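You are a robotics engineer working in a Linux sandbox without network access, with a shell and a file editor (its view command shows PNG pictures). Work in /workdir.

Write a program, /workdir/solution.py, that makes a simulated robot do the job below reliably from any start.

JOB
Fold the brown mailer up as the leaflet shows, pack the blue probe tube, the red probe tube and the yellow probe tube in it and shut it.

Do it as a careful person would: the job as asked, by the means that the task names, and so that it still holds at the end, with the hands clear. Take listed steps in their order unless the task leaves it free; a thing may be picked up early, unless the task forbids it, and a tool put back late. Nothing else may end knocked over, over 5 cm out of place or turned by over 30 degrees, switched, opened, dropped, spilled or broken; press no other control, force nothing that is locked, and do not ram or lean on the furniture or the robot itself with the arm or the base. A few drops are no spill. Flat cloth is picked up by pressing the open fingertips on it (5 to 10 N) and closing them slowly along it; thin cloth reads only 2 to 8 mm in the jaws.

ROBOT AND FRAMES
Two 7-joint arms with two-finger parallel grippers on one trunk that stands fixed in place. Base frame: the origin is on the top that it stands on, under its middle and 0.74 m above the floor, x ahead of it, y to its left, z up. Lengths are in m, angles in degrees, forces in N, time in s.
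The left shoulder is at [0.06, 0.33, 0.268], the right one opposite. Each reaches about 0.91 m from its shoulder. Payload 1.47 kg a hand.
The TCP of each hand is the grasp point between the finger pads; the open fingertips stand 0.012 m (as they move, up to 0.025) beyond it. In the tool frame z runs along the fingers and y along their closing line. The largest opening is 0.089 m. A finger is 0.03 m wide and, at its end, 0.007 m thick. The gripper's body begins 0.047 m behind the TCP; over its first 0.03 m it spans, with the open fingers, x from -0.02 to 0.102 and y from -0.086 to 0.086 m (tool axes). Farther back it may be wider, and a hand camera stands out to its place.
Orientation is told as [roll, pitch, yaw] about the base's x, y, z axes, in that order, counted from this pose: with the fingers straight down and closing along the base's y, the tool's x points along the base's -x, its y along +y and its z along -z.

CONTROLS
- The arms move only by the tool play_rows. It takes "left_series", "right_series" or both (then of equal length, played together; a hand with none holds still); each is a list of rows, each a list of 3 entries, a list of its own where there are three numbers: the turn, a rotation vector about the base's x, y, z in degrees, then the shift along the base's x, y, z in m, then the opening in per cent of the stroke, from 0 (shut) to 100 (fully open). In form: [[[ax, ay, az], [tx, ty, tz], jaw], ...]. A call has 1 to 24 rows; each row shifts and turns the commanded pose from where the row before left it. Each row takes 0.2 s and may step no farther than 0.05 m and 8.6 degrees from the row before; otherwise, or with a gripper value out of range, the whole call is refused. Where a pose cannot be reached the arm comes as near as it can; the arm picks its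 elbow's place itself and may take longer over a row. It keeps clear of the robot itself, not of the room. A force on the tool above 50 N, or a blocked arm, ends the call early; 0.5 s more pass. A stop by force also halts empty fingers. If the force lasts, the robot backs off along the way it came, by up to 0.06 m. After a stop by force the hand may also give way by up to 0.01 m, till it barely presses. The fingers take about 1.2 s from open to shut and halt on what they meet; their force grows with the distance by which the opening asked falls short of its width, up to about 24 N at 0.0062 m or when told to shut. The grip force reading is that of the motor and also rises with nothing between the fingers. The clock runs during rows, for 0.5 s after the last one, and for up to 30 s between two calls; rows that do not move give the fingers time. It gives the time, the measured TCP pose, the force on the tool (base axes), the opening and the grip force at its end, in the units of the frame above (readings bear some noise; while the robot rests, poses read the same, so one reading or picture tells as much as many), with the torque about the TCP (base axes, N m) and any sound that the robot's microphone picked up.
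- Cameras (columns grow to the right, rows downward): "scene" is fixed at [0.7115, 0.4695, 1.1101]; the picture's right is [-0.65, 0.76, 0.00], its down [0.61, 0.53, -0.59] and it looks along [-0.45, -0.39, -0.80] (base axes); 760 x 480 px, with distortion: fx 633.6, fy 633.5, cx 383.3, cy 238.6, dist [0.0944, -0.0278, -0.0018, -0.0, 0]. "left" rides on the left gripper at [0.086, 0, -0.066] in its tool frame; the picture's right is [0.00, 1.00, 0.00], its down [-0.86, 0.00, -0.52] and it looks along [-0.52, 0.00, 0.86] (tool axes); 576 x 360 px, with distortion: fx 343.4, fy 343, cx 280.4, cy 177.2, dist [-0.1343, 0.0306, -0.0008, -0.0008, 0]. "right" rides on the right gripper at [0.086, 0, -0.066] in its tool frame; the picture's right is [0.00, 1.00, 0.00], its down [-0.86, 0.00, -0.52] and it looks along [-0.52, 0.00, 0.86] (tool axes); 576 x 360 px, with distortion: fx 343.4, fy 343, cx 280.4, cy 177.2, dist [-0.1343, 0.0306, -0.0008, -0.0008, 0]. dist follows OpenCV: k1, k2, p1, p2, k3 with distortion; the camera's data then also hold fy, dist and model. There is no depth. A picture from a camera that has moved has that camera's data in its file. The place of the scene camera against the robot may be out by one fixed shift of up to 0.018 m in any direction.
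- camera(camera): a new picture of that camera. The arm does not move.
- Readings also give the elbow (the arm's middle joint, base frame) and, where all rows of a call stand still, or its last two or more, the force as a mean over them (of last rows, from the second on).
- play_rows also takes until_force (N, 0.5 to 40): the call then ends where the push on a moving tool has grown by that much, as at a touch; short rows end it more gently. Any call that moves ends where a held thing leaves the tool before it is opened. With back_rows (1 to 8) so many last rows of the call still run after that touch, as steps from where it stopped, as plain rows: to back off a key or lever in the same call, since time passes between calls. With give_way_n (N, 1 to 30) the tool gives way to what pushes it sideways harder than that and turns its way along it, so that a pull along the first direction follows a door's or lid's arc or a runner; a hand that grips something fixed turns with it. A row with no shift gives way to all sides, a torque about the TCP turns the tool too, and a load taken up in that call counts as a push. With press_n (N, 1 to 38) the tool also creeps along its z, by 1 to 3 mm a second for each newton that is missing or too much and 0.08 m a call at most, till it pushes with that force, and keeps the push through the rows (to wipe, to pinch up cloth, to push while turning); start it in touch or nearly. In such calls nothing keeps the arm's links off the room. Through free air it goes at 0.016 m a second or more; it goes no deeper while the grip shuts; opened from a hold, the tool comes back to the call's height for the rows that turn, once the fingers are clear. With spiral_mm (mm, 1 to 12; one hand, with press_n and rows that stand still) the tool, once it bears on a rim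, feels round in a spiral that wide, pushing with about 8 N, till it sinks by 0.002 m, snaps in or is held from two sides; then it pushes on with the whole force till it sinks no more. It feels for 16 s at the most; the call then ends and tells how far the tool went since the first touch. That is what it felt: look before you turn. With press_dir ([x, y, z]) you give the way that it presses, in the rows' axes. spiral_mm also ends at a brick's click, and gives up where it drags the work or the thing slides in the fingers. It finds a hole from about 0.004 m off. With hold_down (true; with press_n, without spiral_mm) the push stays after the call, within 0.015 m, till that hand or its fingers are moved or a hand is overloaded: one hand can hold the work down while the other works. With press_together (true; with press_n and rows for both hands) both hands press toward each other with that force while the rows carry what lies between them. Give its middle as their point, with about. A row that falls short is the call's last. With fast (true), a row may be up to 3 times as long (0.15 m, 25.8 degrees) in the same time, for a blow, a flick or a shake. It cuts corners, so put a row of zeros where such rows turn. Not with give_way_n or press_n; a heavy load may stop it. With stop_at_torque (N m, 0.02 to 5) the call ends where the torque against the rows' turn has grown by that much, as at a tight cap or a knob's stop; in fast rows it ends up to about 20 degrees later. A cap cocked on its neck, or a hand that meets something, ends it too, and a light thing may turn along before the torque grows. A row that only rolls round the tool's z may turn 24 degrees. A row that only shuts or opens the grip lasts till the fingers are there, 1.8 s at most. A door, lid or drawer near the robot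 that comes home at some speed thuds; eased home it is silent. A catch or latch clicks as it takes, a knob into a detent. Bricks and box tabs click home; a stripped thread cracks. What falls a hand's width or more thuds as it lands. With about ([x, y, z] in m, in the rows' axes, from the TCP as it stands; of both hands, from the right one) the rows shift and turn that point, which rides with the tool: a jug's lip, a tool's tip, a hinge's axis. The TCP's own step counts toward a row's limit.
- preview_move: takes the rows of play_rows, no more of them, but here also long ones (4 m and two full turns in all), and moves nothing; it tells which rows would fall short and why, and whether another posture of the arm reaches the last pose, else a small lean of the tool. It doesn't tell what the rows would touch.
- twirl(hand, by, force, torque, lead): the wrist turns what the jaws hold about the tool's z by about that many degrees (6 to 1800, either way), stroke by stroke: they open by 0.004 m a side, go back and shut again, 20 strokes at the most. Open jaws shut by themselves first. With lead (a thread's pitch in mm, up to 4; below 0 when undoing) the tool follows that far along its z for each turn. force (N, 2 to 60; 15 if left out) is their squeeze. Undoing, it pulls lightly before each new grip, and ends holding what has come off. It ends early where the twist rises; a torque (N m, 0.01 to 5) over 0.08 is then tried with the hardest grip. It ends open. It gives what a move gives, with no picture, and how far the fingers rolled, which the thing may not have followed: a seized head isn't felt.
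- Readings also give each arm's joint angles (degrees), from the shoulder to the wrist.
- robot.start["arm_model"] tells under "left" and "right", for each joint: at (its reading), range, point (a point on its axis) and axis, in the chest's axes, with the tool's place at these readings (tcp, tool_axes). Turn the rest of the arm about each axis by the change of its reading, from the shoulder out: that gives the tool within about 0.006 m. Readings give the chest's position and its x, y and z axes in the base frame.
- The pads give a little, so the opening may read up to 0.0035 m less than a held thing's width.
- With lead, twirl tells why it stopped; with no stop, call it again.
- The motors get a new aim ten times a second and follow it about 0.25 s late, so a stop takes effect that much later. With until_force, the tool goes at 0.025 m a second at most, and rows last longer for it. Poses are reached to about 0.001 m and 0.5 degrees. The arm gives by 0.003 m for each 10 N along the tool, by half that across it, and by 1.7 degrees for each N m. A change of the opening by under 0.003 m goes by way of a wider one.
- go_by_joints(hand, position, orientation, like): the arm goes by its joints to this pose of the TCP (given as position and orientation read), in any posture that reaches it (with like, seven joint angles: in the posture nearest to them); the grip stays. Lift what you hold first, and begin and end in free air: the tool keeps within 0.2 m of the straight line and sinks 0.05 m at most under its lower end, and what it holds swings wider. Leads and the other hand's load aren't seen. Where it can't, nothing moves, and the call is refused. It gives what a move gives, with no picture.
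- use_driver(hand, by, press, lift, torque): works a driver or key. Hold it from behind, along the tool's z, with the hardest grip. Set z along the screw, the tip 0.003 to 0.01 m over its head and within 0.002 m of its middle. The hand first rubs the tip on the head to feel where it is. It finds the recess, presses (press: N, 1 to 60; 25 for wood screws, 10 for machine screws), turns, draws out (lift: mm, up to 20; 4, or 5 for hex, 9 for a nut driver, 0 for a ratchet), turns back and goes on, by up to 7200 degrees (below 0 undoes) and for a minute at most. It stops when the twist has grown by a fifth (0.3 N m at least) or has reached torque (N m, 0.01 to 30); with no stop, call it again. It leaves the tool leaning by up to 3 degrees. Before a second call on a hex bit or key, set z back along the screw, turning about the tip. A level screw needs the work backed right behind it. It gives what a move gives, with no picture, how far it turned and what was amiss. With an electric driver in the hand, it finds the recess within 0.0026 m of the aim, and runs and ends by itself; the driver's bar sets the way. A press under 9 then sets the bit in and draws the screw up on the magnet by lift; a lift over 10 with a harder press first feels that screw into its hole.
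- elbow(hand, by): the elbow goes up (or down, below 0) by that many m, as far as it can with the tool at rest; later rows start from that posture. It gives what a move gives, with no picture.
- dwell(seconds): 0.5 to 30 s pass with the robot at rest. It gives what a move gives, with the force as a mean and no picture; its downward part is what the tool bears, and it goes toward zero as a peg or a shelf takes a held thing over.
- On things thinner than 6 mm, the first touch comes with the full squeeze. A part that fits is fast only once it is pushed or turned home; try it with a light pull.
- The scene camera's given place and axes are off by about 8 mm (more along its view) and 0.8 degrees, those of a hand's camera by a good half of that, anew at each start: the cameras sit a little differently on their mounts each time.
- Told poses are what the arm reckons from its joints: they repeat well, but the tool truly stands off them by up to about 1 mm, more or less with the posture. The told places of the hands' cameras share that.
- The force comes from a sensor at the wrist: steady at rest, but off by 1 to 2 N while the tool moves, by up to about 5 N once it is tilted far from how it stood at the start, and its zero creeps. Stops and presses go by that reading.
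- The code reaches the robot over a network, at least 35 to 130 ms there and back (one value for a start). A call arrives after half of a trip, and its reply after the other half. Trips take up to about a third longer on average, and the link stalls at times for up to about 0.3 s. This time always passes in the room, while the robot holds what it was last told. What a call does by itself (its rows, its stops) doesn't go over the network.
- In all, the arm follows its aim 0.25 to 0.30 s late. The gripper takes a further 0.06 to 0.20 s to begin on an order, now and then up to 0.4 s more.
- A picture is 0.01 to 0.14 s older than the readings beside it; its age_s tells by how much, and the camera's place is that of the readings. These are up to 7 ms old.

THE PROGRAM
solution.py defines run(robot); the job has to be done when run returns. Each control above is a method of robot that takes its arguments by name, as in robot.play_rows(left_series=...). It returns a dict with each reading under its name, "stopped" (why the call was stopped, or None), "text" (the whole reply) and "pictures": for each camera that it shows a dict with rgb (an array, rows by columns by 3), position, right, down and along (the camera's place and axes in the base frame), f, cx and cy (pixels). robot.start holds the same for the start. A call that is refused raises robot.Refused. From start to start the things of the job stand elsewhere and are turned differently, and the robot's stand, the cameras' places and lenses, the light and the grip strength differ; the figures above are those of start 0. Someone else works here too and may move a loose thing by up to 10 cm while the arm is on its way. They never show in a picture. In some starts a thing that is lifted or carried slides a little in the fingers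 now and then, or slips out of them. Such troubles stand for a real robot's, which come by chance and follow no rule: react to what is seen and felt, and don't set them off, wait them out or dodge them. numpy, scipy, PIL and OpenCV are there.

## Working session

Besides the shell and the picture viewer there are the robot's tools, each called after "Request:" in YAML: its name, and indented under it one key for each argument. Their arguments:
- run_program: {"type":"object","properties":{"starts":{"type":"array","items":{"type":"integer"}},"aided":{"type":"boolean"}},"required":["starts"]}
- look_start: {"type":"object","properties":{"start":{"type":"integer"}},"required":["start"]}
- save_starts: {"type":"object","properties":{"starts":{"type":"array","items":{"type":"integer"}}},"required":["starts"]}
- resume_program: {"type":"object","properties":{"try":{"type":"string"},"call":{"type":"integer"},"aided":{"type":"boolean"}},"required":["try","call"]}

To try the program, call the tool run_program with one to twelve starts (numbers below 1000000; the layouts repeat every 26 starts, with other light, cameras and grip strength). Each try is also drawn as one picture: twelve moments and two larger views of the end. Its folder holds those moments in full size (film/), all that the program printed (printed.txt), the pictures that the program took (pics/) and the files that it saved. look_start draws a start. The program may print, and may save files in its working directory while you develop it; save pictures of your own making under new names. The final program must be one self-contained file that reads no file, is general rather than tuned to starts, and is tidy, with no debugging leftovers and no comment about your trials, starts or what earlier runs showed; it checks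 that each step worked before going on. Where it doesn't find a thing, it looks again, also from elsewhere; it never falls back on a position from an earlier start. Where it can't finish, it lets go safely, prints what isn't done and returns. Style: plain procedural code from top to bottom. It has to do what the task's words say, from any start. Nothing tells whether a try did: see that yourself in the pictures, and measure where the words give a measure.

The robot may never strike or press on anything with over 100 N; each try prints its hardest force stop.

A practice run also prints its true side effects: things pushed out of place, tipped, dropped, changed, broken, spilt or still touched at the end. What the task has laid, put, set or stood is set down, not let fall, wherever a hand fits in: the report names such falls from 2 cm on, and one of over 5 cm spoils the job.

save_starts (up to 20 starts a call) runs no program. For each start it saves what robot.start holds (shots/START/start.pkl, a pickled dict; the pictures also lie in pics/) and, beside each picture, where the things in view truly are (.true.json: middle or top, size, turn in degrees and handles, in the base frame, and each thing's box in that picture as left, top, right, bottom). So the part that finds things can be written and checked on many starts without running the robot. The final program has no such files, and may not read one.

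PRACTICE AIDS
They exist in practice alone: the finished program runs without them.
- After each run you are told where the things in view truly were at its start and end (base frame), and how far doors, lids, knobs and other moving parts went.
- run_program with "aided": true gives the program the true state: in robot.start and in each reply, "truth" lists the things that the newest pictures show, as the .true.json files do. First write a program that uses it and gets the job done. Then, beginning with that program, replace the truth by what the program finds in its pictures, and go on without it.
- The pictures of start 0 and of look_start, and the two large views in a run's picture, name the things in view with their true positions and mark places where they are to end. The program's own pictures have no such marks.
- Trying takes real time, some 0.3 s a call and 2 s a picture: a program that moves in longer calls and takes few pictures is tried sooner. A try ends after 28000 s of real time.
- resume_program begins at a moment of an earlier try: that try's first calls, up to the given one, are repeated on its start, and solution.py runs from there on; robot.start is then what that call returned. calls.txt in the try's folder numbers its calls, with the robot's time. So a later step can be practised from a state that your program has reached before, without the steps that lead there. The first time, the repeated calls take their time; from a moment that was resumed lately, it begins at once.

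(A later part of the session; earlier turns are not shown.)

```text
truly, at the end (base frame, m): brown mailer middle [0.291, 0.048, 0.002], turned 90.0 degrees; brown mailer left wall top middle [0.291, -0.068, 0.061], turned to 88.8 degrees (shut 90.0, open 0.0); brown mailer left front ear middle [0.319, -0.068, 0.03], turned to 89.4 degrees (shut 90.0, open 0.0); brown mailer left outer wall middle [0.291, -0.071, 0.031], turned to 89.5 degrees (shut 90.0, open 0.0); brown mailer left lid wing middle [0.289, -0.059, 0.037], turned to 92.2 degrees (shut 90.0, open 0.0); brown mailer left inner wall middle [0.291, -0.064, 0.032], turned to 90.5 degrees (shut 90.0, open 0.0); brown mailer right wall top middle [0.291, 0.164, 0.06], turned to 93.2 degrees (shut 90.0, open 0.0); brown mailer lid middle [0.291, 0.048, 0.058], turned to 91.3 degrees (shut 90.0, open 0.0); brown mailer front wall middle [0.34, 0.048, 0.031], turned to 89.0 degrees (shut 90.0, open 0.0); brown mailer tuck flap middle [0.337, 0.048, 0.03], turned to 88.3 degrees (shut 90.0, open 0.0); brown mailer right outer wall middle [0.291, 0.168, 0.031], turned to 89.6 degrees (shut 90.0, open 0.0); brown mailer right inner wall middle [0.291, 0.16, 0.031], turned to 86.1 degrees (shut 90.0, open 0.0); brown mailer back wall middle [0.243, 0.048, 0.031], turned to 91.3 degrees (shut 90.0, open 0.0)
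truly, parts that move: brown mailer right front ear turns from 90 (shut) to 0 (open) degrees: -0 at the start, -8.9 to 161.8 on the way, 89.6 at the end; brown mailer front wall turns from 90 (shut) to 0 (open) degrees: 0 at the start, 0 to 139.1 on the way, 89 at the end; brown mailer right outer wall turns from 90 (shut) to 0 (open) degrees: -0 at the start, -0.2 to 90.4 on the way, 89.6 at the end; brown mailer right wall top turns from 90 (shut) to 0 (open) degrees: -0 at the start, -0 to 94.4 on the way, 93.2 at the end; brown mailer right inner wall turns from 90 (shut) to 0 (open) degrees: 0 at the start, 0 to 110.8 on the way, 86.1 at the end; brown mailer left front ear turns from 90 (shut) to 0 (open) degrees: -0 at the start, -8.9 to 139.1 on the way, 89.4 at the end; brown mailer right back ear turns from 90 (shut) to 0 (open) degrees: 0 at the start, -12.8 to 150.5 on the way, 89.4 at the end; brown mailer back wall turns from 90 (shut) to 0 (open) degrees: -0 at the start, -0 to 142.1 on the way, 91.3 at the end
done

start 197: the program ran to its end; ended at 687 s after 325 calls; force stops 0; side effects: none; picture: runs/091_start197/film.png
truly, at the start (base frame, m): brown mailer middle [0.219, 0.167, 0.002], turned 57.0 degrees; blue probe tube middle [0.234, -0.065, 0.009], turned -147.0 degrees; brown mailer inside top [0.216, 0.169, 0.003], turned 57.0 degrees; red probe tube middle [0.175, -0.166, 0.009], turned -179.0 degrees; yellow probe tube middle [0.206, -0.229, 0.009], turned -174.0 degrees; brown mailer right front ear middle [0.358, 0.239, 0.002], turned to -0.0 degrees (shut 90.0, open 0.0); brown mailer right wall top middle [0.318, 0.319, 0.002], turned to -0.0 degrees (shut 90.0, open 0.0); brown mailer right inner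 wall middle [0.336, 0.346, 0.002], turned to 0.0 degrees (shut 90.0, open 0.0); brown mailer right outer wall middle [0.3, 0.291, 0.002], turned to -0.0 degrees (shut 90.0, open 0.0); brown mailer front wall middle [0.284, 0.124, 0.002], turned to 0.0 degrees (shut 90.0, open 0.0); brown mailer right back ear middle [0.229, 0.324, 0.002], turned to 0.0 degrees (shut 90.0, open 0.0); brown mailer left front ear middle [0.208, 0.01, 0.002], turned to -0.0 degrees (shut 90.0, open 0.0); brown mailer back wall middle [0.153, 0.21, 0.002], turned to -0.0 degrees (shut 90.0, open 0.0); brown mailer left outer wall middle [0.137, 0.042, 0.002], turned to -0.0 degrees (shut 90.0, open 0.0); brown mailer right lid wing middle [0.16, 0.36, 0.002], turned to 0.0 degrees (shut 90.0, open 0.0); brown mailer left wall top middle [0.119, 0.014, 0.002], turned to -0.0 degrees (shut 90.0, open 0.0)
truly, at the end (base frame, m): brown mailer left wall top middle [0.289, -0.07, 0.061], turned to 88.3 degrees (shut 90.0, open 0.0); brown mailer left front ear middle [0.317, -0.07, 0.03], turned to 89.4 degrees (shut 90.0, open 0.0); brown mailer left outer wall middle [0.289, -0.073, 0.031], turned to 89.5 degrees (shut 90.0, open 0.0); brown mailer left lid wing middle [0.288, -0.061, 0.037], turned to 91.8 degrees (shut 90.0, open 0.0); brown mailer left inner wall middle [0.289, -0.066, 0.032], turned to 91.0 degrees (shut 90.0, open 0.0); brown mailer right wall top middle [0.288, 0.163, 0.06], turned to 93.2 degrees (shut 90.0, open 0.0); brown mailer lid middle [0.288, 0.046, 0.058], turned to 91.3 degrees (shut 90.0, open 0.0); brown mailer front wall middle [0.338, 0.047, 0.031], turned to 89.0 degrees (shut 90.0, open 0.0); brown mailer tuck flap middle [0.335, 0.047, 0.03],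 turned to 88.2 degrees (shut 90.0, open 0.0); brown mailer right outer wall middle [0.288, 0.166, 0.031], turned to 89.5 degrees (shut 90.0, open 0.0); brown mailer right inner wall middle [0.288, 0.159, 0.031], turned to 86.1 degrees (shut 90.0, open 0.0); brown mailer back wall middle [0.24, 0.046, 0.031], turned to 91.3 degrees (shut 90.0, open 0.0)
truly, parts that move: brown mailer right front ear turns from 90 (shut) to 0 (open) degrees: -0 at the start, -9.3 to 159 on the way, 89.4 at the end; brown mailer right wall top turns from 90 (shut) to 0 (open) degrees: -0 at the start, -0.1 to 94.4 on the way, 93.2 at the end; brown mailer right inner wall turns from 90 (shut) to 0 (open) degrees: 0 at the start, -0.1 to 110.7 on the way, 86.1 at the end; brown mailer right outer wall turns from 90 (shut) to 0 (open) degrees: -0 at the start, -0.2 to 90.4 on the way, 89.5 at the end; brown mailer front wall turns from 90 (shut) to 0 (open) degrees: 0 at the start, 0 to 139.3 on the way, 89 at the end; brown mailer right back ear turns from 90 (shut) to 0 (open) degrees: 0 at the start, -13 to 149.7 on the way, 89.4 at the end; brown mailer left front ear turns from 90 (shut) to 0 (open) degrees: -0 at the start, -9.3 to 138.9 on the way, 89.4 at the end; brown mailer back wall turns from 90 (shut) to 0 (open) degrees: -0 at the start, -0.5 to 142.2 on the way, 91.3 at the end
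done
```

```bash
cd /workdir; for d in runs/091_*; do echo "== $d"; grep -h "swing\|left the tool\|hold \|While\| in [a-z_]* [a-z_]\|done\|DONE\|moved" $d/log.txt | cut -c1-150 | tr '\n' ';'; echo; done
```

```text
== runs/091_start180
 52 c29 left the tool lift; 55 c32 L9 257,155,102 moved -53,6,2;146 c77 left the tool travel;While folding the second side: the left hand stopped in row 14 (right hand): the force on the tool passed its limit at 50 N (the readings are from aft;311 c147 in fold_side fold_ears crease_flap move move;326 c158 L21 223,129,207 moved -7,2,2 be-=6;662 c328 left the tool crease_tuck;683 c337 swing F 8,-1,6 o 26.4;685 c338 swing F 6,0,4 o 35.9;715 c351 left the tool lock_side;724 c356 L43 286,62,93 moved 0,15,3;done;
== runs/091_start181
 52 c29 L9 339,175,71 moved -32,-1,5;132 c62 L13 255,177,-88 moved -6,0,2 back=81;135 c64 left the tool travel;262 c117 L17 262,160,1 moved 7,0,-0 ow+=47 wt+=44 iw+=61;While folding the first side: the left hand stopped in row 17 (left hand): the force on the tool passed its limit at 64 N (the readings are from after;274 c120 in fold_side roll_side move move;While folding the first side: the left hand stopped in row 18 (left hand): the force on the tool passed its limit at 61 N (the readings are from after;315 c139 in fold_side roll_side move move;332 c150 L20 251,165,0 moved -9,0,-1;While folding the first side: a hand was overloaded while the right one pressed.;343 c153 in fold_side hold_floor hold_down press;416 c189 L23 256,173,-1 moved 5,2,-1;460 c210 L24 264,174,-1 moved 7,1,-0;While folding the second wing: a hand was overloaded while the right one pressed.;710 c318 in fold_wing hold_floor hold_down press;724 c328 L31 262,139,0 moved 9,4,0;927 c433 swing F 6,-1,5 o 26.4;928 c434 swing F 4,0,1 o 31.6;960 c448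 left the tool lift;done;
== runs/091_start182
 56 c30 L9 271,127,99 moved -47,8,-2;144 c68 left the tool travel;660 c307 left the tool crease_tuck;683 c316 swing F 5,-1,6 o 26.4;685 c317 swing F 4,0,4 o 36.0;717 c331 left the tool lift;done;
== runs/091_start183
128 c59 left the tool travel;430 c189 L21 258,135,-1 moved 5,0,-1;While packing the tubes: no tube is between the right fingers.;498 c224 in pack_tubes fetch_tube grip_tube;627 c301 left the tool crease_tuck;649 c310 swing F 7,0,7 o 26.4;650 c311 swing F 6,0,7 o 37.2;681 c325 left the tool lift;done;
== runs/091_start185
 52 c30 L9 266,160,96 moved -16,4,1;135 c65 left the tool travel;622 c296 left the tool crease_tuck;643 c305 swing F 5,-1,8 o 27.4;644 c306 swing F 5,-1,6 o 37.4;675 c319 left the tool lock_side;684 c324 L39 287,59,93 moved 0,11,2;done;
== runs/091_start186
 54 c29 L9 264,168,92 moved -46,6,4;141 c67 left the tool travel;237 c102 left the tool roll_side;While shutting the lid: the left hand came down on the tuck flap.;638 c297 in shut_lid crease_tuck;While shutting the lid: the left hand came down on the tuck flap.;672 c316 in shut_lid crease_tuck;While shutting the lid: the left hand came down on the tuck flap.;705 c335 in shut_lid crease_tuck;743 c356 left the tool crease_tuck;744 c357 left the tool crease_tuck;767 c366 swing F 7,0,8 o 25.5;768 c367 swing F 5,0,7 o 36.5;799 c380 left the tool lock_side;807 c385 L49 293,59,93 moved -1,7,2;done;
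== runs/091_start187
126 c57 left the tool travel;225 c94 left the tool roll_side;427 c188 L21 250,139,-0 moved 5,4,-0;446 c194 L22 248,145,3 moved -2,5,3 w+=84;618 c296 left the tool crease_tuck;640 c305 swing F 7,0,6 o 26.8;641 c306 swing F 6,0,6 o 37.2;672 c320 left the tool lift;done;
== runs/091_start188
While folding the front wall: the right hand stopped in row 4 (right hand): the force on the tool passed its limit at 50 N (the readings are from afte; 51 c27 in fold_front_wall carry move move; 65 c37 L9 288,171,122 moved 31,6,1; 82 c48 L10 327,177,122 moved -21,6,-0;172 c85 left the tool travel;653 c308 left the tool crease_tuck;674 c317 swing F 6,0,8 o 26.4;675 c318 swing F 4,0,7 o 36.8;707 c332 left the tool lift;done;
== runs/091_start190
 51 c29 L9 358,182,67 moved -15,9,2;502 c234 left the tool lay_tube_in;While packing the tubes: the tube slipped out of the right hand.;504 c235 in pack_tubes fetch_tube lay_tube_in;632 c314 left the tool crease_tuck;653 c323 swing F 7,-1,6 o 26.9;654 c324 swing F 5,-1,6 o 37.1;685 c338 left the tool lift;done;
== runs/091_start194
 54 c30 L9 257,221,101 moved -25,6,2;612 c297 left the tool crease_tuck;632 c306 swing F 7,0,7 o 26.1;634 c307 swing F 6,0,6 o 36.7;664 c321 left the tool lift;done;
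== runs/091_start195
 53 c29 L9 275,132,63 moved -34,-1,2;136 c64 left the tool travel;265 c116 L17 263,160,1 moved 7,1,-0;637 c297 left the tool crease_tuck;638 c298 left the tool crease_tuck;661 c307 swing F 6,-2,7 o 27.2;662 c308 swing F 5,-2,6 o 36.5;694 c322 left the tool lift;done;
== runs/091_start197
 52 c29 L9 304,165,64 moved -46,-1,7;620 c296 left the tool crease_tuck;642 c305 swing F 6,0,7 o 26.7;643 c306 swing F 5,1,6 o 36.3;674 c320 left the tool lift;done;
```

```bash
cd /workdir; ls; wc -l src/*; cat fin.sh; cat b.sh
```

```text
__pycache__
b.sh
dev
fin.sh
good_074.py
last.sh
mk.sh
pics
runs
shots
solution.py
src
src_055
src_061
src_074
start0
v
x.sh
y.sh
z.sh
  223 src/a_motion.py
  111 src/b_model.py
  420 src/c_vision.py
  685 src/d_steps.py
  118 src/z_log.py
  116 src/z_truth.py
 1673 total
#!/bin/bash
cd /workdir; cat src/a_motion.py src/b_model.py src/c_vision.py src/d_steps.py > solution.py; python3 -m py_compile solution.py
#!/bin/bash
# b.sh [last step] [run dir] [resume step]: development build
cd /workdir; cat ${PARTS:-src/a_motion.py src/b_model.py src/c_vision.py src/d_steps.py src/z_log.py} > solution.py
echo "LAST = ${1:-99}" >> solution.py
if [ -n "$2" ]; then python3 -c "
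import pickle,glob
f=glob.glob('runs/$2/**/step$3.pkl',recursive=True)[0]; b=open(f,'rb').read()
open('solution.py','a').write('RESUME = %r\n'%b); print('resume at call',pickle.loads(b)['call'])"; else echo "RESUME = None" >> solution.py; fi
python3 -m py_compile solution.py
```

```bash
cd /workdir; cat src/d_steps.py
```

```text
# ---------------------------------------------------------------- holding and turning the mailer

def reach_in(goal, height):
    """Bring the right hand to the mailer at height, or over the top of the lid if it comes from behind that."""
    behind = (pose_of("right")[0] - at(-25, 0, 0)) @ along_box(1, 0, 0) < 0
    travel("right", goal, OVER_LID if behind and state["folds"]["back"] > 20 else height)


def hold_down(spot, axes, opening=0.0, force=22.0, x=0.0):
    """Press the mailer on the bench with the right fingertips at spot, and see where it then lies."""
    pose = fingertips(at(*spot), axes, opening, x)
    walls_up = state["folds"]["front"] > 20
    reach_in(moved(pose, UP * max(12, 68 * walls_up - spot[2])), 110 if walls_up else 60)
    touch_down("right", pose)
    press("right", force, stay=True)
    planned = at(*spot)
    look_at_mailer()
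    if np.linalg.norm(at(*spot) - planned) > 14:
        raise Trouble("the mailer moved before it was held")


def is_held_down():
    return state["reply"]["right_contact_force"][2] > 8


def check_pinch():
    if not 1.5 < opening_of("right") < 6:
        raise Trouble("the front wall is not between the right fingers")


def pinch_front_wall(v):
    """Take the upright front wall between the right fingers."""
    go_to_rest("left")
    u = 49 + 36 / np.tan(np.radians(state["folds"]["front"]))
    pose = (at((49 + u) / 2, v, 46), tool(UP, (0, 1, 0)), 36.0)
    reach_in(moved(pose, UP * 42), 105)
    if move("right", [pose], step=5, until_force=4):
        raise Trouble("the right hand met something above the front wall")
    set_opening("right", 0)
    check_pinch()


def carry(places, **options):
    """Slide the mailer through places with the right hand, which keeps its place on it."""
    position, axes, opening = pose_of("right")
    origin, frame = box_frame()
    position, axes = frame.T @ (position - origin), frame.T @ axes
    way = [(origin + frame @ position, frame @ axes, opening) for origin, frame in map(box_frame, places)]
    move("right", way, step=22, **options)
    state["place"] = np.array(places[-1], float)


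def turn_mailer(wish, yaw, v=0.0, also=None):
    """Bring the mailer to yaw, as near to wish as there is room; also names folds to leave room for."""
    v = min((v, -55, 55, -85, 85), key=lambda v: max(0, 175 - np.linalg.norm(at(49, v, 0)[:2] - ARM_BASE["left"])))
    places = plan_turn(wish, yaw, v, {**state["folds"], **(also or {})})
    error = state["place"] - places[-1]
    if np.hypot(*error[:2]) > 20 or abs(error[2]) > 8:
        pinch_front_wall(v)
        for first in range(0, len(places), 7):
            if first % 14 == 0 and 0 < first < len(places) - 3:
                raise_elbow("right")
            carry(places[first:first + 7])
            check_pinch()
        pose = moved(pose_of("right"), opening=36)
        move("right", [pose] * 3 + [moved(pose, UP * 65)])


# ---------------------------------------------------------------- front and back wall

def wall_pose(wall, reach, v, axes, angle, steep):
    """The closed left fingers behind the front (1) or back (-1) wall, reach from its hinge."""
    (c, s), (ce, se) = cs(angle), cs(max(angle, steep))
    point = at(wall * (49 + reach * c + 1.5 * s - 11 * ce), v, 1.5 + reach * s - 1.5 * c - 11 * se)
    return fingertips(point, axes, x=-16)


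def crease_wall(name, pose_at, leave_at, peak, rows):
    """Push a wall over from below, again if need be, until it stays nearly upright."""
    for _ in range(3):
        angle = state["folds"][name]
        if angle > 76:
            return
        first = pose_at(max(-4, angle - 30))
        out = moved(first, unit(-first[1][:, 2] * (1, 1, 0)) * 30)
        travel("left", moved(out, UP * 50), 0)
        move("left", [out, first] + [pose_at(a) for a in np.linspace(max(0, angle - 25), peak, rows)])
        wait(4 if name == "front" else 7)
        move("left", leave_at(peak))
        state["folds"][name] = max(angle, 0.54 * peak)
        look_at_mailer()
    if state["folds"][name] < 70:
        raise Trouble(f"the {name} wall does not stay up")


def fold_front_wall():
    """Draw the blank to the bench's edge, so that a finger gets under its front wall, and crease that."""
    if state["folds"]["front"] > 76:
        return
    # The hands work on the mailer's right part where it lies far to the left, to keep the arms apart.
    # The left fingers keep to one side of the thumb notch in the wall's middle.
    v = np.clip(160 - state["place"][1], -100, 65)
    v = min(v, -26) if v < 12 else max(v, 26)

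    def finger_gap():
        return min(at(96, v + half, 0)[0] for half in (-18, 18)) - state["bench front"]

    go_to_rest("left")
    for _ in range(6):
        if finger_gap() > 8:
            break
        # The pressing fingers take the blank along until its front wall overhangs the bench.
        pose = fingertips(at(-10, max(v - 35, -70), 3), tool(UP, (-1, 0, 0)), STROKE)
        travel("right", moved(pose, UP * 15), 70)
        touch_down("right", pose)
        press("right", 8, rows=3)
        carry([state["place"] + (min(1.5 * (15 - finger_gap()), 130), 0, 0)], press_n=8, press_dir=[0, 0, -1])
        lift("right", 35)
        look_at_mailer()
    else:
        raise Trouble("the blank cannot be drawn to the bench's edge")
    watch(["front"])
    hold_down((-30, v - 35, 3), tool(UP, (-1, 0, 0)), STROKE)

    def pose_at(angle):
        return wall_pose(1, 58.5, v, tool(lean(0, 42), (1, 0, 0)), angle, 48)

    def leave_at(peak):
        return [pose_at(a) for a in np.linspace(peak - 10, 60, 6)] + [moved(pose_at(60), UP * 30, back=60)]

    crease_wall("front", pose_at, leave_at, 156, 20)


def fold_back_wall():
    """The lid and its tuck flap overhang the bench and serve as the lever."""
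    if state["folds"]["back"] > 76:
        return
    turn_mailer((265, 150), -90, also={"back": 143})
    watch(["back"])
    hold_down((20, 174, 3), tool(lean(90, 25), (0, 1, 0)), 31, x=16)

    def pose_at(angle, reach=None):
        reach = reach or (np.interp(angle, [95, 125], [207, 58]) if state["folds"]["back"] < 30 else 58)
        return wall_pose(-1, reach, 20, tool(lean(180, 38), (-1, 0, 0)), angle, 52)

    def leave_at(peak):
        way = [pose_at(a, 58) for a in np.linspace(peak - 12, 100, 4)]
        return way + [(at(-200, 20, 100), *way[-1][1:]), (at(-230, 20, 240), *way[-1][1:])]

    crease_wall("back", pose_at, leave_at, 152, 30)


# ---------------------------------------------------------------- ears, side walls and wings

# The places at which one or the other end of the mailer overhangs the bench toward the left hand.
END_TO_FRONT = {1: ((255, 150), 0), -1: ((235, 125), 205)}
PACKING_PLACE = ((250, 140), 0)
# The folds of a side's outer wall, top and inner wall, from locked over sprung open to flat.
SIDE_SHAPES = ((89.5, 84, 95.5), (48, 43, 60), (33, 46, 66), (25, 4, 4), (0, 0, 0))
# The corners of the closed fingers, in tool axes from their ends.
FINGER_CORNERS = np.array([(x, y * half, -z) for x in (-16, 16) for y in (-1, 1)
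                           for half, z in ((7, 0), (13, 10), (13, 24))])


def side_tool(side, azimuth, tilt):
    """The left hand leaning out over one end of the mailer, its camera toward the front."""
    return tool(lean(side * azimuth, tilt), lean(side * (azimuth - 90), 90))


def flap_pose(name, u, reach, angle, axes):
    """The closed left fingers on the outer face of an ear or wing; u is a place on its flat hinge."""
    parent, (_, hinge_v), (side, _), _ = PANELS[name]
    turn, shift = panel_frames(state["folds"])[parent]
    flat, inward = along_box(0, side, 0), along_box(*turn[:, 2])
    c, s = cs(angle)
    outer = flat * s - inward * c
    stand_off = CARD / 2 - (FINGER_CORNERS @ axes.T @ outer).min()
    hinge = at(*(turn @ (u, hinge_v, CARD / 2) + shift))
    return fingertips(hinge + (flat * c + inward * s) * reach + outer * stand_off, axes)


def ear_pose(name, angle):
    wall = 1 if name[0] == "front ear" else -1
    azimuth = 90 + wall * np.interp(angle, [0, 90, 160], [-5, 0, 12 if wall > 0 else 25])
    axes = side_tool(name[1], azimuth, np.interp(angle, [0, 90, 160], [58, 50, 40]))
    u = wall * np.interp(angle, [60, 100, 160], [73, 71, 60])
    return flap_pose(name, u, np.interp(angle, [0, 90], [30, 36]), angle, axes)


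def wing_pose(name, angle):
    axes = side_tool(name[1], np.interp(angle, [0, 90, 160], [95, 85, 55]), np.interp(angle, [90, 160], [50, 45]))
    return flap_pose(name, -165, 40, angle, axes)


def crease_flap(name, pose_at, peak):
    """Sweep an ear or wing round to peak and keep it there for a while."""
    start = max(-17, state["folds"][name] - 25)
    first = pose_at(name, start)
    outside = moved(first, back=55)
    sweep = [pose_at(name, a) for a in np.linspace(start + 5, peak, 14)]
    move("left", [moved(outside, UP * 45), outside, first] + sweep)
    wait(3)
    move("left", [pose_at(name, a) for a in np.linspace(peak, 80, 5)] + [moved(pose_at(name, 80), UP * 30, back=50)])
    state["folds"][name] = max(state["folds"][name], 88)


def beside(side):
    """Bring the left hand from above to one end of the mailer."""
    if not is_held_down():
        raise Trouble("the right hand has lost its hold on the mailer")
    travel("left", fingertips(at(0, side * 230, 130), side_tool(side, 90, 45)), 0)


def push_wall_upright(side, wall):
    """Push the front (1) or back (-1) wall in again, from one end of the mailer."""
    axes = side_tool(side, 90 - wall * 32, 55)

    def pose_at(angle):
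        c, s = cs(angle)
        outer = along_box(wall * s, 0, -c)
        corners = FINGER_CORNERS[FINGER_CORNERS[:, 2] == 0] @ axes.T
        point = at(wall * (49 + 38 * c), side * 100, 1.5 + 38 * s) + 1.5 * outer
        return fingertips(point - corners[np.argmin(corners @ outer)], axes)

    outside = moved(pose_at(50), along_box(0, side * 70, 20))
    move("left", [outside, pose_at(50), pose_at(75), pose_at(94)], step=15)
    wait(1.5)
    move("left", [pose_at(50), outside])
    name = "front" if wall > 0 else "back"
    state["folds"][name] = max(state["folds"][name], 83)


def hold_floor(side, v=52):
    """Hold the floor, v from its middle toward the far end from side."""
    back = lean(0, 10) if side > 0 else lean(90, 8)
    hold_down((12, -side * v, 3), tool(back, (1, 0, 0)), force=20)


def fold_ears(side):
    """Fold in the two ears at one end, with both walls upright."""
    ears = [("back ear", side), ("front ear", side)]
    peak = 148 if state["locked"] else 158
    watch(ears)
    for _ in range(4):
        short = [name for name in ears if state["folds"][name] < 70]
        leaning = [wall for wall, name in ((1, "front"), (-1, "back")) if state["folds"][name] < 79]
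        if not short and not leaning:
            return
        beside(side)
        for name in short:
            crease_flap(name, ear_pose, peak)
        if not short:
            for wall in leaning:
                push_wall_upright(side, wall)
        look_at_mailer()
        peak = min(peak + 8, 172)
    if min(state["folds"][name] for name in ears) < 60 or min(state["folds"]["front"], state["folds"]["back"]) < 72:
        raise Trouble("the ears do not stay folded in")


def roll_pose(side, v, z, tilt, opening):
    """The left hand across the side wall, the end of its inner finger's pad at (v, z)."""
    axes = tool(spin((0, 1, 0), 2) @ lean(side * 90, tilt), (1, 0, 0))
    outward = axes[:, 1] * np.sign(axes[:, 1] @ along_box(0, side, 0))
    return fingertips(at(12, side * v, z) + outward * opening / 2, axes, opening)


def way_over_flat_wall():
    """The inner finger raises the outer wall from below and rolls the inner wall over the ears."""
    way = [(230, 60, 30, 45), (265, 20, 30, 45), (262, -30, 35, 45)]
    for angle in np.linspace(-16, 80, 11):
        (c, s), reach = cs(angle), np.interp(angle, [-16, 20, 80], [120, 114, 98])
        way.append((119 + reach * c, 1.5 + reach * s, np.interp(angle, [30, 80], [47, 32]), 45))
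    for angle in np.linspace(90, 180, 7):
        c, s = cs(angle)
        way.append((119 + 36 * c + 7 * s, 62 + 36 * s, np.interp(angle, [90, 150, 180], [30, 12, 8]), 45))
    return way


def way_over_sprung_wall():
    """The outer finger raises a wall that has sprung open, while the inner one passes over it."""
    outer_finger = [(215, 60, 50, 88), (205, 30, 50, 88), (195, 14, 50, 88), (170, 14, 50, 88), (150, 24, 48, 88),
                    (135, 36, 45, 85), (123, 45, 40, 80), (123, 47, 22, 58), (124, 46, 8, 43)]
    return [(v - opening * cs(tilt)[0], z + opening * cs(tilt)[1], tilt, opening)
            for v, z, tilt, opening in outer_finger]


def roll_side(side):
    """Roll the side wall over the ears and close the fingers on both of its layers."""
    way = way_over_sprung_wall() if state["folds"]["inner wall", side] > 30 else way_over_flat_wall()
    way += [(86, 48, 4, 40), (90, 36, 2, 33), (95, 27, 0, 26), (100, 23, 0, 21), (104, 23, 0, 16), (108, 25, 0, 12)]
    way = [roll_pose(side, *step) for step in way]
    travel("left", moved(way[0], UP * 50), 0)
    move("left", way[:4])
    move("left", way[4:], step=10)
    for rise in (0, 3, 6):
        move("left", [moved(roll_pose(side, 110.5, 27 + rise, 0, 10), opening=0)])
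        thickness = opening_of("left")
        if thickness < 11:
            break
    # Sliding down with a light squeeze draws the inner wall's tab into the mouth of its slot.
    set_opening("left", thickness - 1.8)
    move("left", [moved(pose_of("left"), UP * -13)], step=2, until_force=28)


def tab_clicked():
    return state["clicks"] > state["locked"]


def seat_tab(side):
    """Open the hand wide and press on the wall's top, while the inner finger keeps the tab over its slot."""
    set_opening("left", 15)
    move("left", [roll_pose(side, 107.5, 19, 0, opening) for opening in np.linspace(19, 88, 16)])
    for v in (114.5, 117):
        move("left", [roll_pose(side, 111, 19, 0, 88), roll_pose(side, v, 19, 0, 88)], step=3)
        move("left", [roll_pose(side, v, 7, 0, 88)], step=3, until_force=6)
        press("left", 31, rows=8)
        if tab_clicked():
            break
    move("left", [roll_pose(side, 102, 24, 0, 88), roll_pose(side, 102, 100, 0, 88)])


def lock_side(side, force):
    """Press on the wall's top with the closed fingers, which drives the inner wall's tab fully home."""
    pose = fingertips(at(8, side * 113, 64), tool(lean(0, 10), (1, 0, 0)))
    if pose_of("left")[0][2] > 150:
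        travel("left", moved(pose, along_box(0, side * 70, 70)), 0)
    move("left", [moved(pose, UP * 28)] * 4 + [moved(pose, UP * 9)])
    move("left", [moved(pose, UP * -7)], step=4, until_force=2)
    press("left", force, rows=8)
    move("left", [moved(pose, UP * 28), moved(pose, along_box(0, side * 70, 70))])


def fold_side(side):
    """Close one end: ears in, side wall over them, and its tab home in the floor."""
    def is_closed():
        return state["folds"]["outer wall", side] > 78 and state["folds"]["inner wall", side] > 82

    turn_mailer(*END_TO_FRONT[side])
    hold_floor(side)
    if state["folds"]["outer wall", side] < 12:
        fold_ears(side)
    watch(shapes=[{(part, side): fold for part, fold in zip(SIDE_WALL, shape)} for shape in SIDE_SHAPES])
    for force in (31, 31, 38, 38):
        if not is_closed():
            roll_side(side)
            seat_tab(side)
        lock_side(side, force)
        look_at_mailer()
        if is_closed() and tab_clicked():
            break
    if not is_closed():
        raise Trouble("the side wall does not stay locked")
    state["locked"] += 1
    state["folds"].update({("front ear", side): 90, ("back ear", side): 90, **state["shapes"][0]})


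def fold_wing(side):
    """Fold one wing of the lid in, so that it will pass inside the side wall."""
    name, peak = ("wing", side), 178 if side > 0 else 172
    if side > 0:
        turn_mailer(*PACKING_PLACE, v=-30)
        hold_floor(side, 35)
    elif not is_held_down():
        turn_mailer(*END_TO_FRONT[side])
        hold_floor(side)
    watch([name])
    for _ in range(3):
        if state["folds"][name] > 82:
            break
        beside(side)
        crease_flap(name, wing_pose, peak)
        look_at_mailer()
        peak = min(peak + 8, 186)
    if not 76 < state["folds"][name] < 108:
        raise Trouble("a wing of the lid does not stay folded in")


# ---------------------------------------------------------------- packing

def grip_pose(tube, along=0.0, tilt=0.0, opening=28.0):
    """The right fingers on either side of a tube's upper half, along from its middle."""
    axis = lean(tube[2], 90)
    point = np.array([*tube[:2], 10]) + axis * along
    return moved(fingertips(point, tool_axes(lean(tube[2], tilt), axis), TUBE_WIDTH), opening=opening)


def holds_tube():
    return state["right opening"] < TUBE_WIDTH - 3.5 < opening_of("right")


def grip_tube(pose, above=18.0):
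    travel("right", moved(pose, UP * above), 0)
    if move("right", [pose], step=5, until_force=4):
        raise Trouble("the right hand came down on something beside the tube")
    set_opening("right", 12)
    if not holds_tube() or opening_of("right") > TUBE_WIDTH + 2.5:
        raise Trouble("no tube is between the right fingers")


def in_easy_reach(tube):
    """Whether the right hand can take a tube by its middle, clear of the robot and the mailer."""
    return (np.linalg.norm(tube[:2] - ARM_BASE["right"]) > 215 and np.linalg.norm(tube[:2]) > 145
            and tube[0] > 90 and tube[1] < state["place"][1] - 130)


def draw_tube_out(colour):
    """Draw a tube by its front end to a free spot where it can be taken by its middle."""
    tube = state["tubes"][colour]
    others = [t for name, t in state["tubes"].items() if name != colour]
    x = min(210, state["bench front"] - 112)

    def room(y):
        points = np.linspace((x - 102, y), (x + 102, y), 12)
        return min([distance_to_tube(points, other).min() for other in others] + [40]) - 0.05 * abs(y + 70)

    goal = np.array([x, max(np.arange(-120, -10, 10.0), key=room), 0])
    grip_tube(grip_pose(tube, 90, 25))
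    held = grip_pose(goal, 90, 25, opening=12)
    move("right", [moved(pose_of("right"), UP * 2), moved(held, UP * 2), held], step=12)
    set_opening("right", 28)
    lift("right", 80)
    state["tubes"][colour] = goal


def over_floor(u, v, z, opening=12.0):
    """The right fingers as they hold a tube lengthwise in the mailer, their ends at (u, v, z)."""
    return moved(fingertips(at(u, v, z), tool(UP, (0, 1, 0)), TUBE_WIDTH), opening=opening)


def lay_tube_in(tube):
    """Carry the gripped tube over the front wall and set it down; one that will not go in is taken back."""
    way = [over_floor(110, 0, 85), over_floor(60, 0, 88), over_floor(15, 0, 85)]
    lift("right", 60)
    move("right", way, step=20)
    if not holds_tube():
        raise Trouble("the tube slipped out of the right hand")
    if move("right", [over_floor(15, 0, 22)], step=5, until_force=3):
        back = grip_pose(tube, opening=12)
        move("right", way[::-1] + [moved(back, UP * 50), moved(back, UP * 12)], step=20)
        move("right", [moved(back, UP * -2)], step=4, until_force=1.5)
        raise Trouble("the tube met something on its way into the mailer")
    move("right", [over_floor(15, 0, 11)], step=4, until_force=1.5)
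    set_opening("right", 23)
    lift("right", 110)


def centre_tube(u, v):
    """Shift a tube in the mailer along its length, so that the lid's wings can pass its ends."""
    grip_tube(over_floor(u, 0, 13, 24), 72)
    move("right", [over_floor(u, -v, 13.5)], step=3, until_force=6)
    set_opening("right", 23)
    lift("right", 110)


def shove_tubes_back():
    """With one finger inside the front wall and one outside, push the tubes toward the back wall."""
    axes, opening = tool(UP, (0, 1, 0)), 66.0

    def finger_at(u, z):
        return fingertips(at(u + 7 + opening / 2, 0, z), axes, opening)

    move("right", [finger_at(16, 85), finger_at(31, 78)])
    if move("right", [finger_at(31, 13)], step=5, until_force=4) and pose_of("right")[0][2] > finger_at(31, 18)[0][2]:
        raise Trouble("the right hand met something in the mailer")
    move("right", [finger_at(-4.5, 13), finger_at(10, 13), finger_at(20, 90)], step=10)


def fetch_tube(colour):
    if not in_easy_reach(state["tubes"][colour]):
        look_at_tube(colour, lambda tube: moved(grip_pose(tube, 80, 18, 60), UP * 100))
        draw_tube_out(colour)
    look_at_tube(colour, lambda tube: moved(grip_pose(tube, 45, 0, 60), UP * 105))
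    if in_easy_reach(state["tubes"][colour]):
        grip_tube(grip_pose(state["tubes"][colour]))
        lay_tube_in(state["tubes"][colour])


def packing_place():
    """The mailer's place for packing, with room for the fingers between its front wall and the tubes."""
    (x, y), yaw = PACKING_PLACE
    nearest = max((tube[1] + abs(cs(tube[2])[1]) * TUBE_LENGTH / 2 for tube in state["tubes"].values()), default=0)
    return (x, np.clip(nearest + 100, y, y + 70)), yaw


def pack_tubes():
    """Lay the tubes in behind the front wall, one at a time, and push each back to make room for the next."""
    for _ in range(14):
        turn_mailer(*packing_place())
        go_to_rest("left")
        inside = look_into_mailer()
        state["tubes"] = {colour: tube for colour, tube in state["tubes"].items() if colour not in inside}
        outside = [colour for colour in COLOURS if colour in state["tubes"]]
        u, v = max(inside.values(), default=(-49, 0))
        if u > 8 and abs(v) > 3.5:
            centre_tube(u, v)
        elif not outside:
            return
        elif u > -8:
            shove_tubes_back()
        else:
            fetch_tube(outside[0])
    raise Trouble("the tubes do not come to lie in the mailer")


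# ---------------------------------------------------------------- shutting

def slope(angle):
    """A direction (u, z) that leans from upright toward the front by angle."""
    return np.array(cs(angle)[::-1])


def lid_point(back, lid, s, tuck=0.0, r=0.0):
    """A point (u, z) on the outer face: s along the lid, then r along its tuck flap.

    back is the back wall's fold, lid the lid's lean from upright and tuck the flap's fold.
    """
    return ((-49, 1.5) + 59 * slope(back - 90) + s * slope(lid) + r * slope(lid + tuck)
            + 1.5 * slope(lid + tuck - 90))


def lid_pose(middle, v, tilt, opening):
    return fingertips(at(middle[0], v, middle[1]), tool(lean(0, tilt), (0, 1, 0)), opening)


def finger_on(point, finger, tilt, opening):
    """The front (1) or rear (-1) left finger with its pad's end at point."""
    return lid_pose(point - finger * opening / 2 * slope(tilt + 90), -20, tilt, opening)


def corner_grip(lid, tuck, s=70, r=27, opening=24):
    """The left fingers across the fold of lid and tuck flap, which keeps the flap bent in."""
    a, b = lid_point(91, lid, s), lid_point(91, lid, 95, tuck, r)
    return lid_pose((a + b) / 2, -20, np.degrees(np.arctan2(a[1] - b[1], b[0] - a[0])), opening)


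def stand_lid_up():
    """Hook a finger under the tuck flap's edge and bend a half-shut lid back."""
    def under_edge(lid, depth=22):
        tilt = np.clip(lid + 20, 10, 75)
        edge = lid_point(88, lid, 95, 57, 53)
        return finger_on(edge - depth * slope(tilt), 1, tilt, np.interp(lid, [0, 45], [45, 75]))

    lid = min(state["folds"]["lid"] + 11, 64)
    travel("left", under_edge(lid, -25), 250)
    move("left", [under_edge(angle) for angle in np.linspace(lid, -35, 14)], step=15)
    wait(3)
    move("left", [under_edge(angle) for angle in (-20, 0, 20)] + [under_edge(20, -40)])
    state["folds"].update({"back": 86, "lid": 0, "tuck": 52})


def crease_tuck():
    """Crease the tuck flap lightly: its spring against the front wall is what keeps the lid shut."""
    hinge = (-49, 1.5) + 154 * slope(-5)

    def astride(tilt, opening, r=20):
        return lid_pose(hinge + r * slope(tilt), 30, tilt, opening)

    turn, shift = panel_frames(state["folds"])["lid"]
    offset = (turn @ (-203, 0, 1.5) + shift)[0] - hinge[0] - 3
    first = moved(astride(30, 62), along_box(offset, 0, 0))
    travel("left", moved(first, UP * 45), 250)
    if move("left", [first], step=5, until_force=5):
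        raise Trouble("the left hand came down on the tuck flap")
    move("left", [astride(30, 6)])
    move("left", [astride(tilt, 6) for tilt in np.linspace(35, 100, 12)])
    wait(4)
    move("left", [astride(tilt, 6) for tilt in np.linspace(95, 65, 5)] + [astride(65, 20), astride(65, 20, 75)])
    state["folds"]["tuck"] = 52


def swing_lid_shut():
    """Bend the tuck flap in, lead it down behind the front wall and press the lid home."""
    def on_flap(lid, tuck, tilt=14, opening=65, r=32):
        return finger_on(lid_point(86, lid, 95, tuck, r), 1, tilt, opening)

    def on_lid(lid, s, tilt, opening):
        return finger_on(lid_point(91, lid, s), -1, tilt, opening)

    first = on_flap(2, min(40, state["folds"]["tuck"] - 12))
    travel("left", moved(first, UP * 30), 250)
    move("left", [first])
    bend = [on_flap(5, 62), on_flap(9, 80), on_flap(15, 105), on_flap(15, 116, 5, 55, 29)]
    move("left", bend, step=10)
    # One call at one opening: a small change of it would go by way of a wider one and let the flap spring out.
    grips = [(20, 118)] * 3 + [(34, 118), (48, 121, 68), (60, 124, 66), (68, 124, 64, 24)]
    for way in ([corner_grip(*grip) for grip in grips], [corner_grip(73, 121, 58, 21, 34.5)]):
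        if move("left", way, step=6, until_force=22):
            raise Trouble("the tuck flap caught on the front wall")
    move("left", [on_lid(74, 58, 20, 38), on_lid(75, 58, 5, 45), on_lid(77, 60, -5, 60)], step=10)
    move("left", [on_lid(84, 68, -5, 60), on_lid(91, 68, -5, 60)], step=4, until_force=20)
    press("left", 14, rows=8)
    wait(5)
    move("left", [moved(pose_of("left"), UP * 12)], step=3)
    state["folds"].update({"tuck": 90, "back": 90})


def lid_is_shut():
    return state["folds"]["lid"] + state["folds"]["back"] > 168


def shut_lid():
    if not lid_is_shut():
        half_shut = state["folds"]["lid"] > 12
        if not half_shut:
            turn_mailer((min(285, state["bench front"] - 65), 40), 90, v=-30)
        hold_down((5, -120.5, 62), tool(lean(-90, 15), (0, -1, 0)), 62, force=26, x=-11)
        if half_shut:
            stand_lid_up()
        watch(["tuck"])
        look_along_lid()
        for _ in range(2):
            if state["folds"]["tuck"] < 30:
                crease_tuck()
                look_along_lid()
        watch(shapes=[{"lid": lid} for lid in (91, 68, 52, 36, 18, 0)])
        swing_lid_shut()
        lift("left", 200)
        look_at_mailer()
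    if not lid_is_shut():
        raise Trouble("the lid does not stay shut")
    if pose_of("right")[0][2] < 150:
        # The side wall that was locked first only seats fully once the other walls stand square.
        lock_side(1, 31)
    go_to_rest("right")
    look_at_mailer()
    if not lid_is_shut():
        raise Trouble("the lid has sprung open again")
    go_to_rest("left")


# ---------------------------------------------------------------- the job

def let_go():
    """Set down what is held, open both hands, draw them back and take them to where they wait."""
    for hand in ("left", "right"):
        try:
            if hand == "right" and holds_tube():
                pose = pose_of(hand)
                move(hand, [moved(pose, UP * (30 - pose[0][2]))], step=5, until_force=2, may_fall_short=True)
            pose = moved(pose_of(hand), opening=min(opening_of(hand) + 14, STROKE))
            move(hand, [pose] * 3 + [moved(pose, back=50)], step=15, may_fall_short=True)
            go_to_rest(hand)
        except Trouble as trouble:
            print(f"While letting go: {trouble}.")


def carry_out(name, step, *arguments):
    """Do a step; after trouble let go, see how the mailer lies and try again. Returns True if it got done."""
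    for attempt in range(5):
        state["attempt"] = attempt
        try:
            if attempt and "place" in state:
                look_at_mailer()
            step(*arguments)
            watch()
            return True
        except Trouble as trouble:
            print(f"While {name}: {trouble}.")
            let_go()
    return False


STEPS = [("finding the mailer and the tubes", survey),
         ("folding the front wall", fold_front_wall),
         ("folding the back wall", fold_back_wall),
         ("folding the first side", fold_side, 1),
         ("folding the second side", fold_side, -1),
         ("folding the first wing", fold_wing, -1),
         ("folding the second wing", fold_wing, 1),
         ("packing the tubes", pack_tubes),
         ("shutting the lid", shut_lid)]


def run(robot):
    state.clear()
    state.update({"robot": robot, "reply": robot.start, "clicks": 0, "locked": 0, "tubes": {},
                  "mounts": {}, "folds": dict.fromkeys(PANELS, 0.0), "left opening": STROKE, "right opening": STROKE})
    watch()
    for k, step in enumerate(STEPS):
        if not carry_out(*step):
            print("Not done:", "; ".join(left_over[0] for left_over in STEPS[k:]))
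            return
    print("The mailer is folded, packed and shut.")
```

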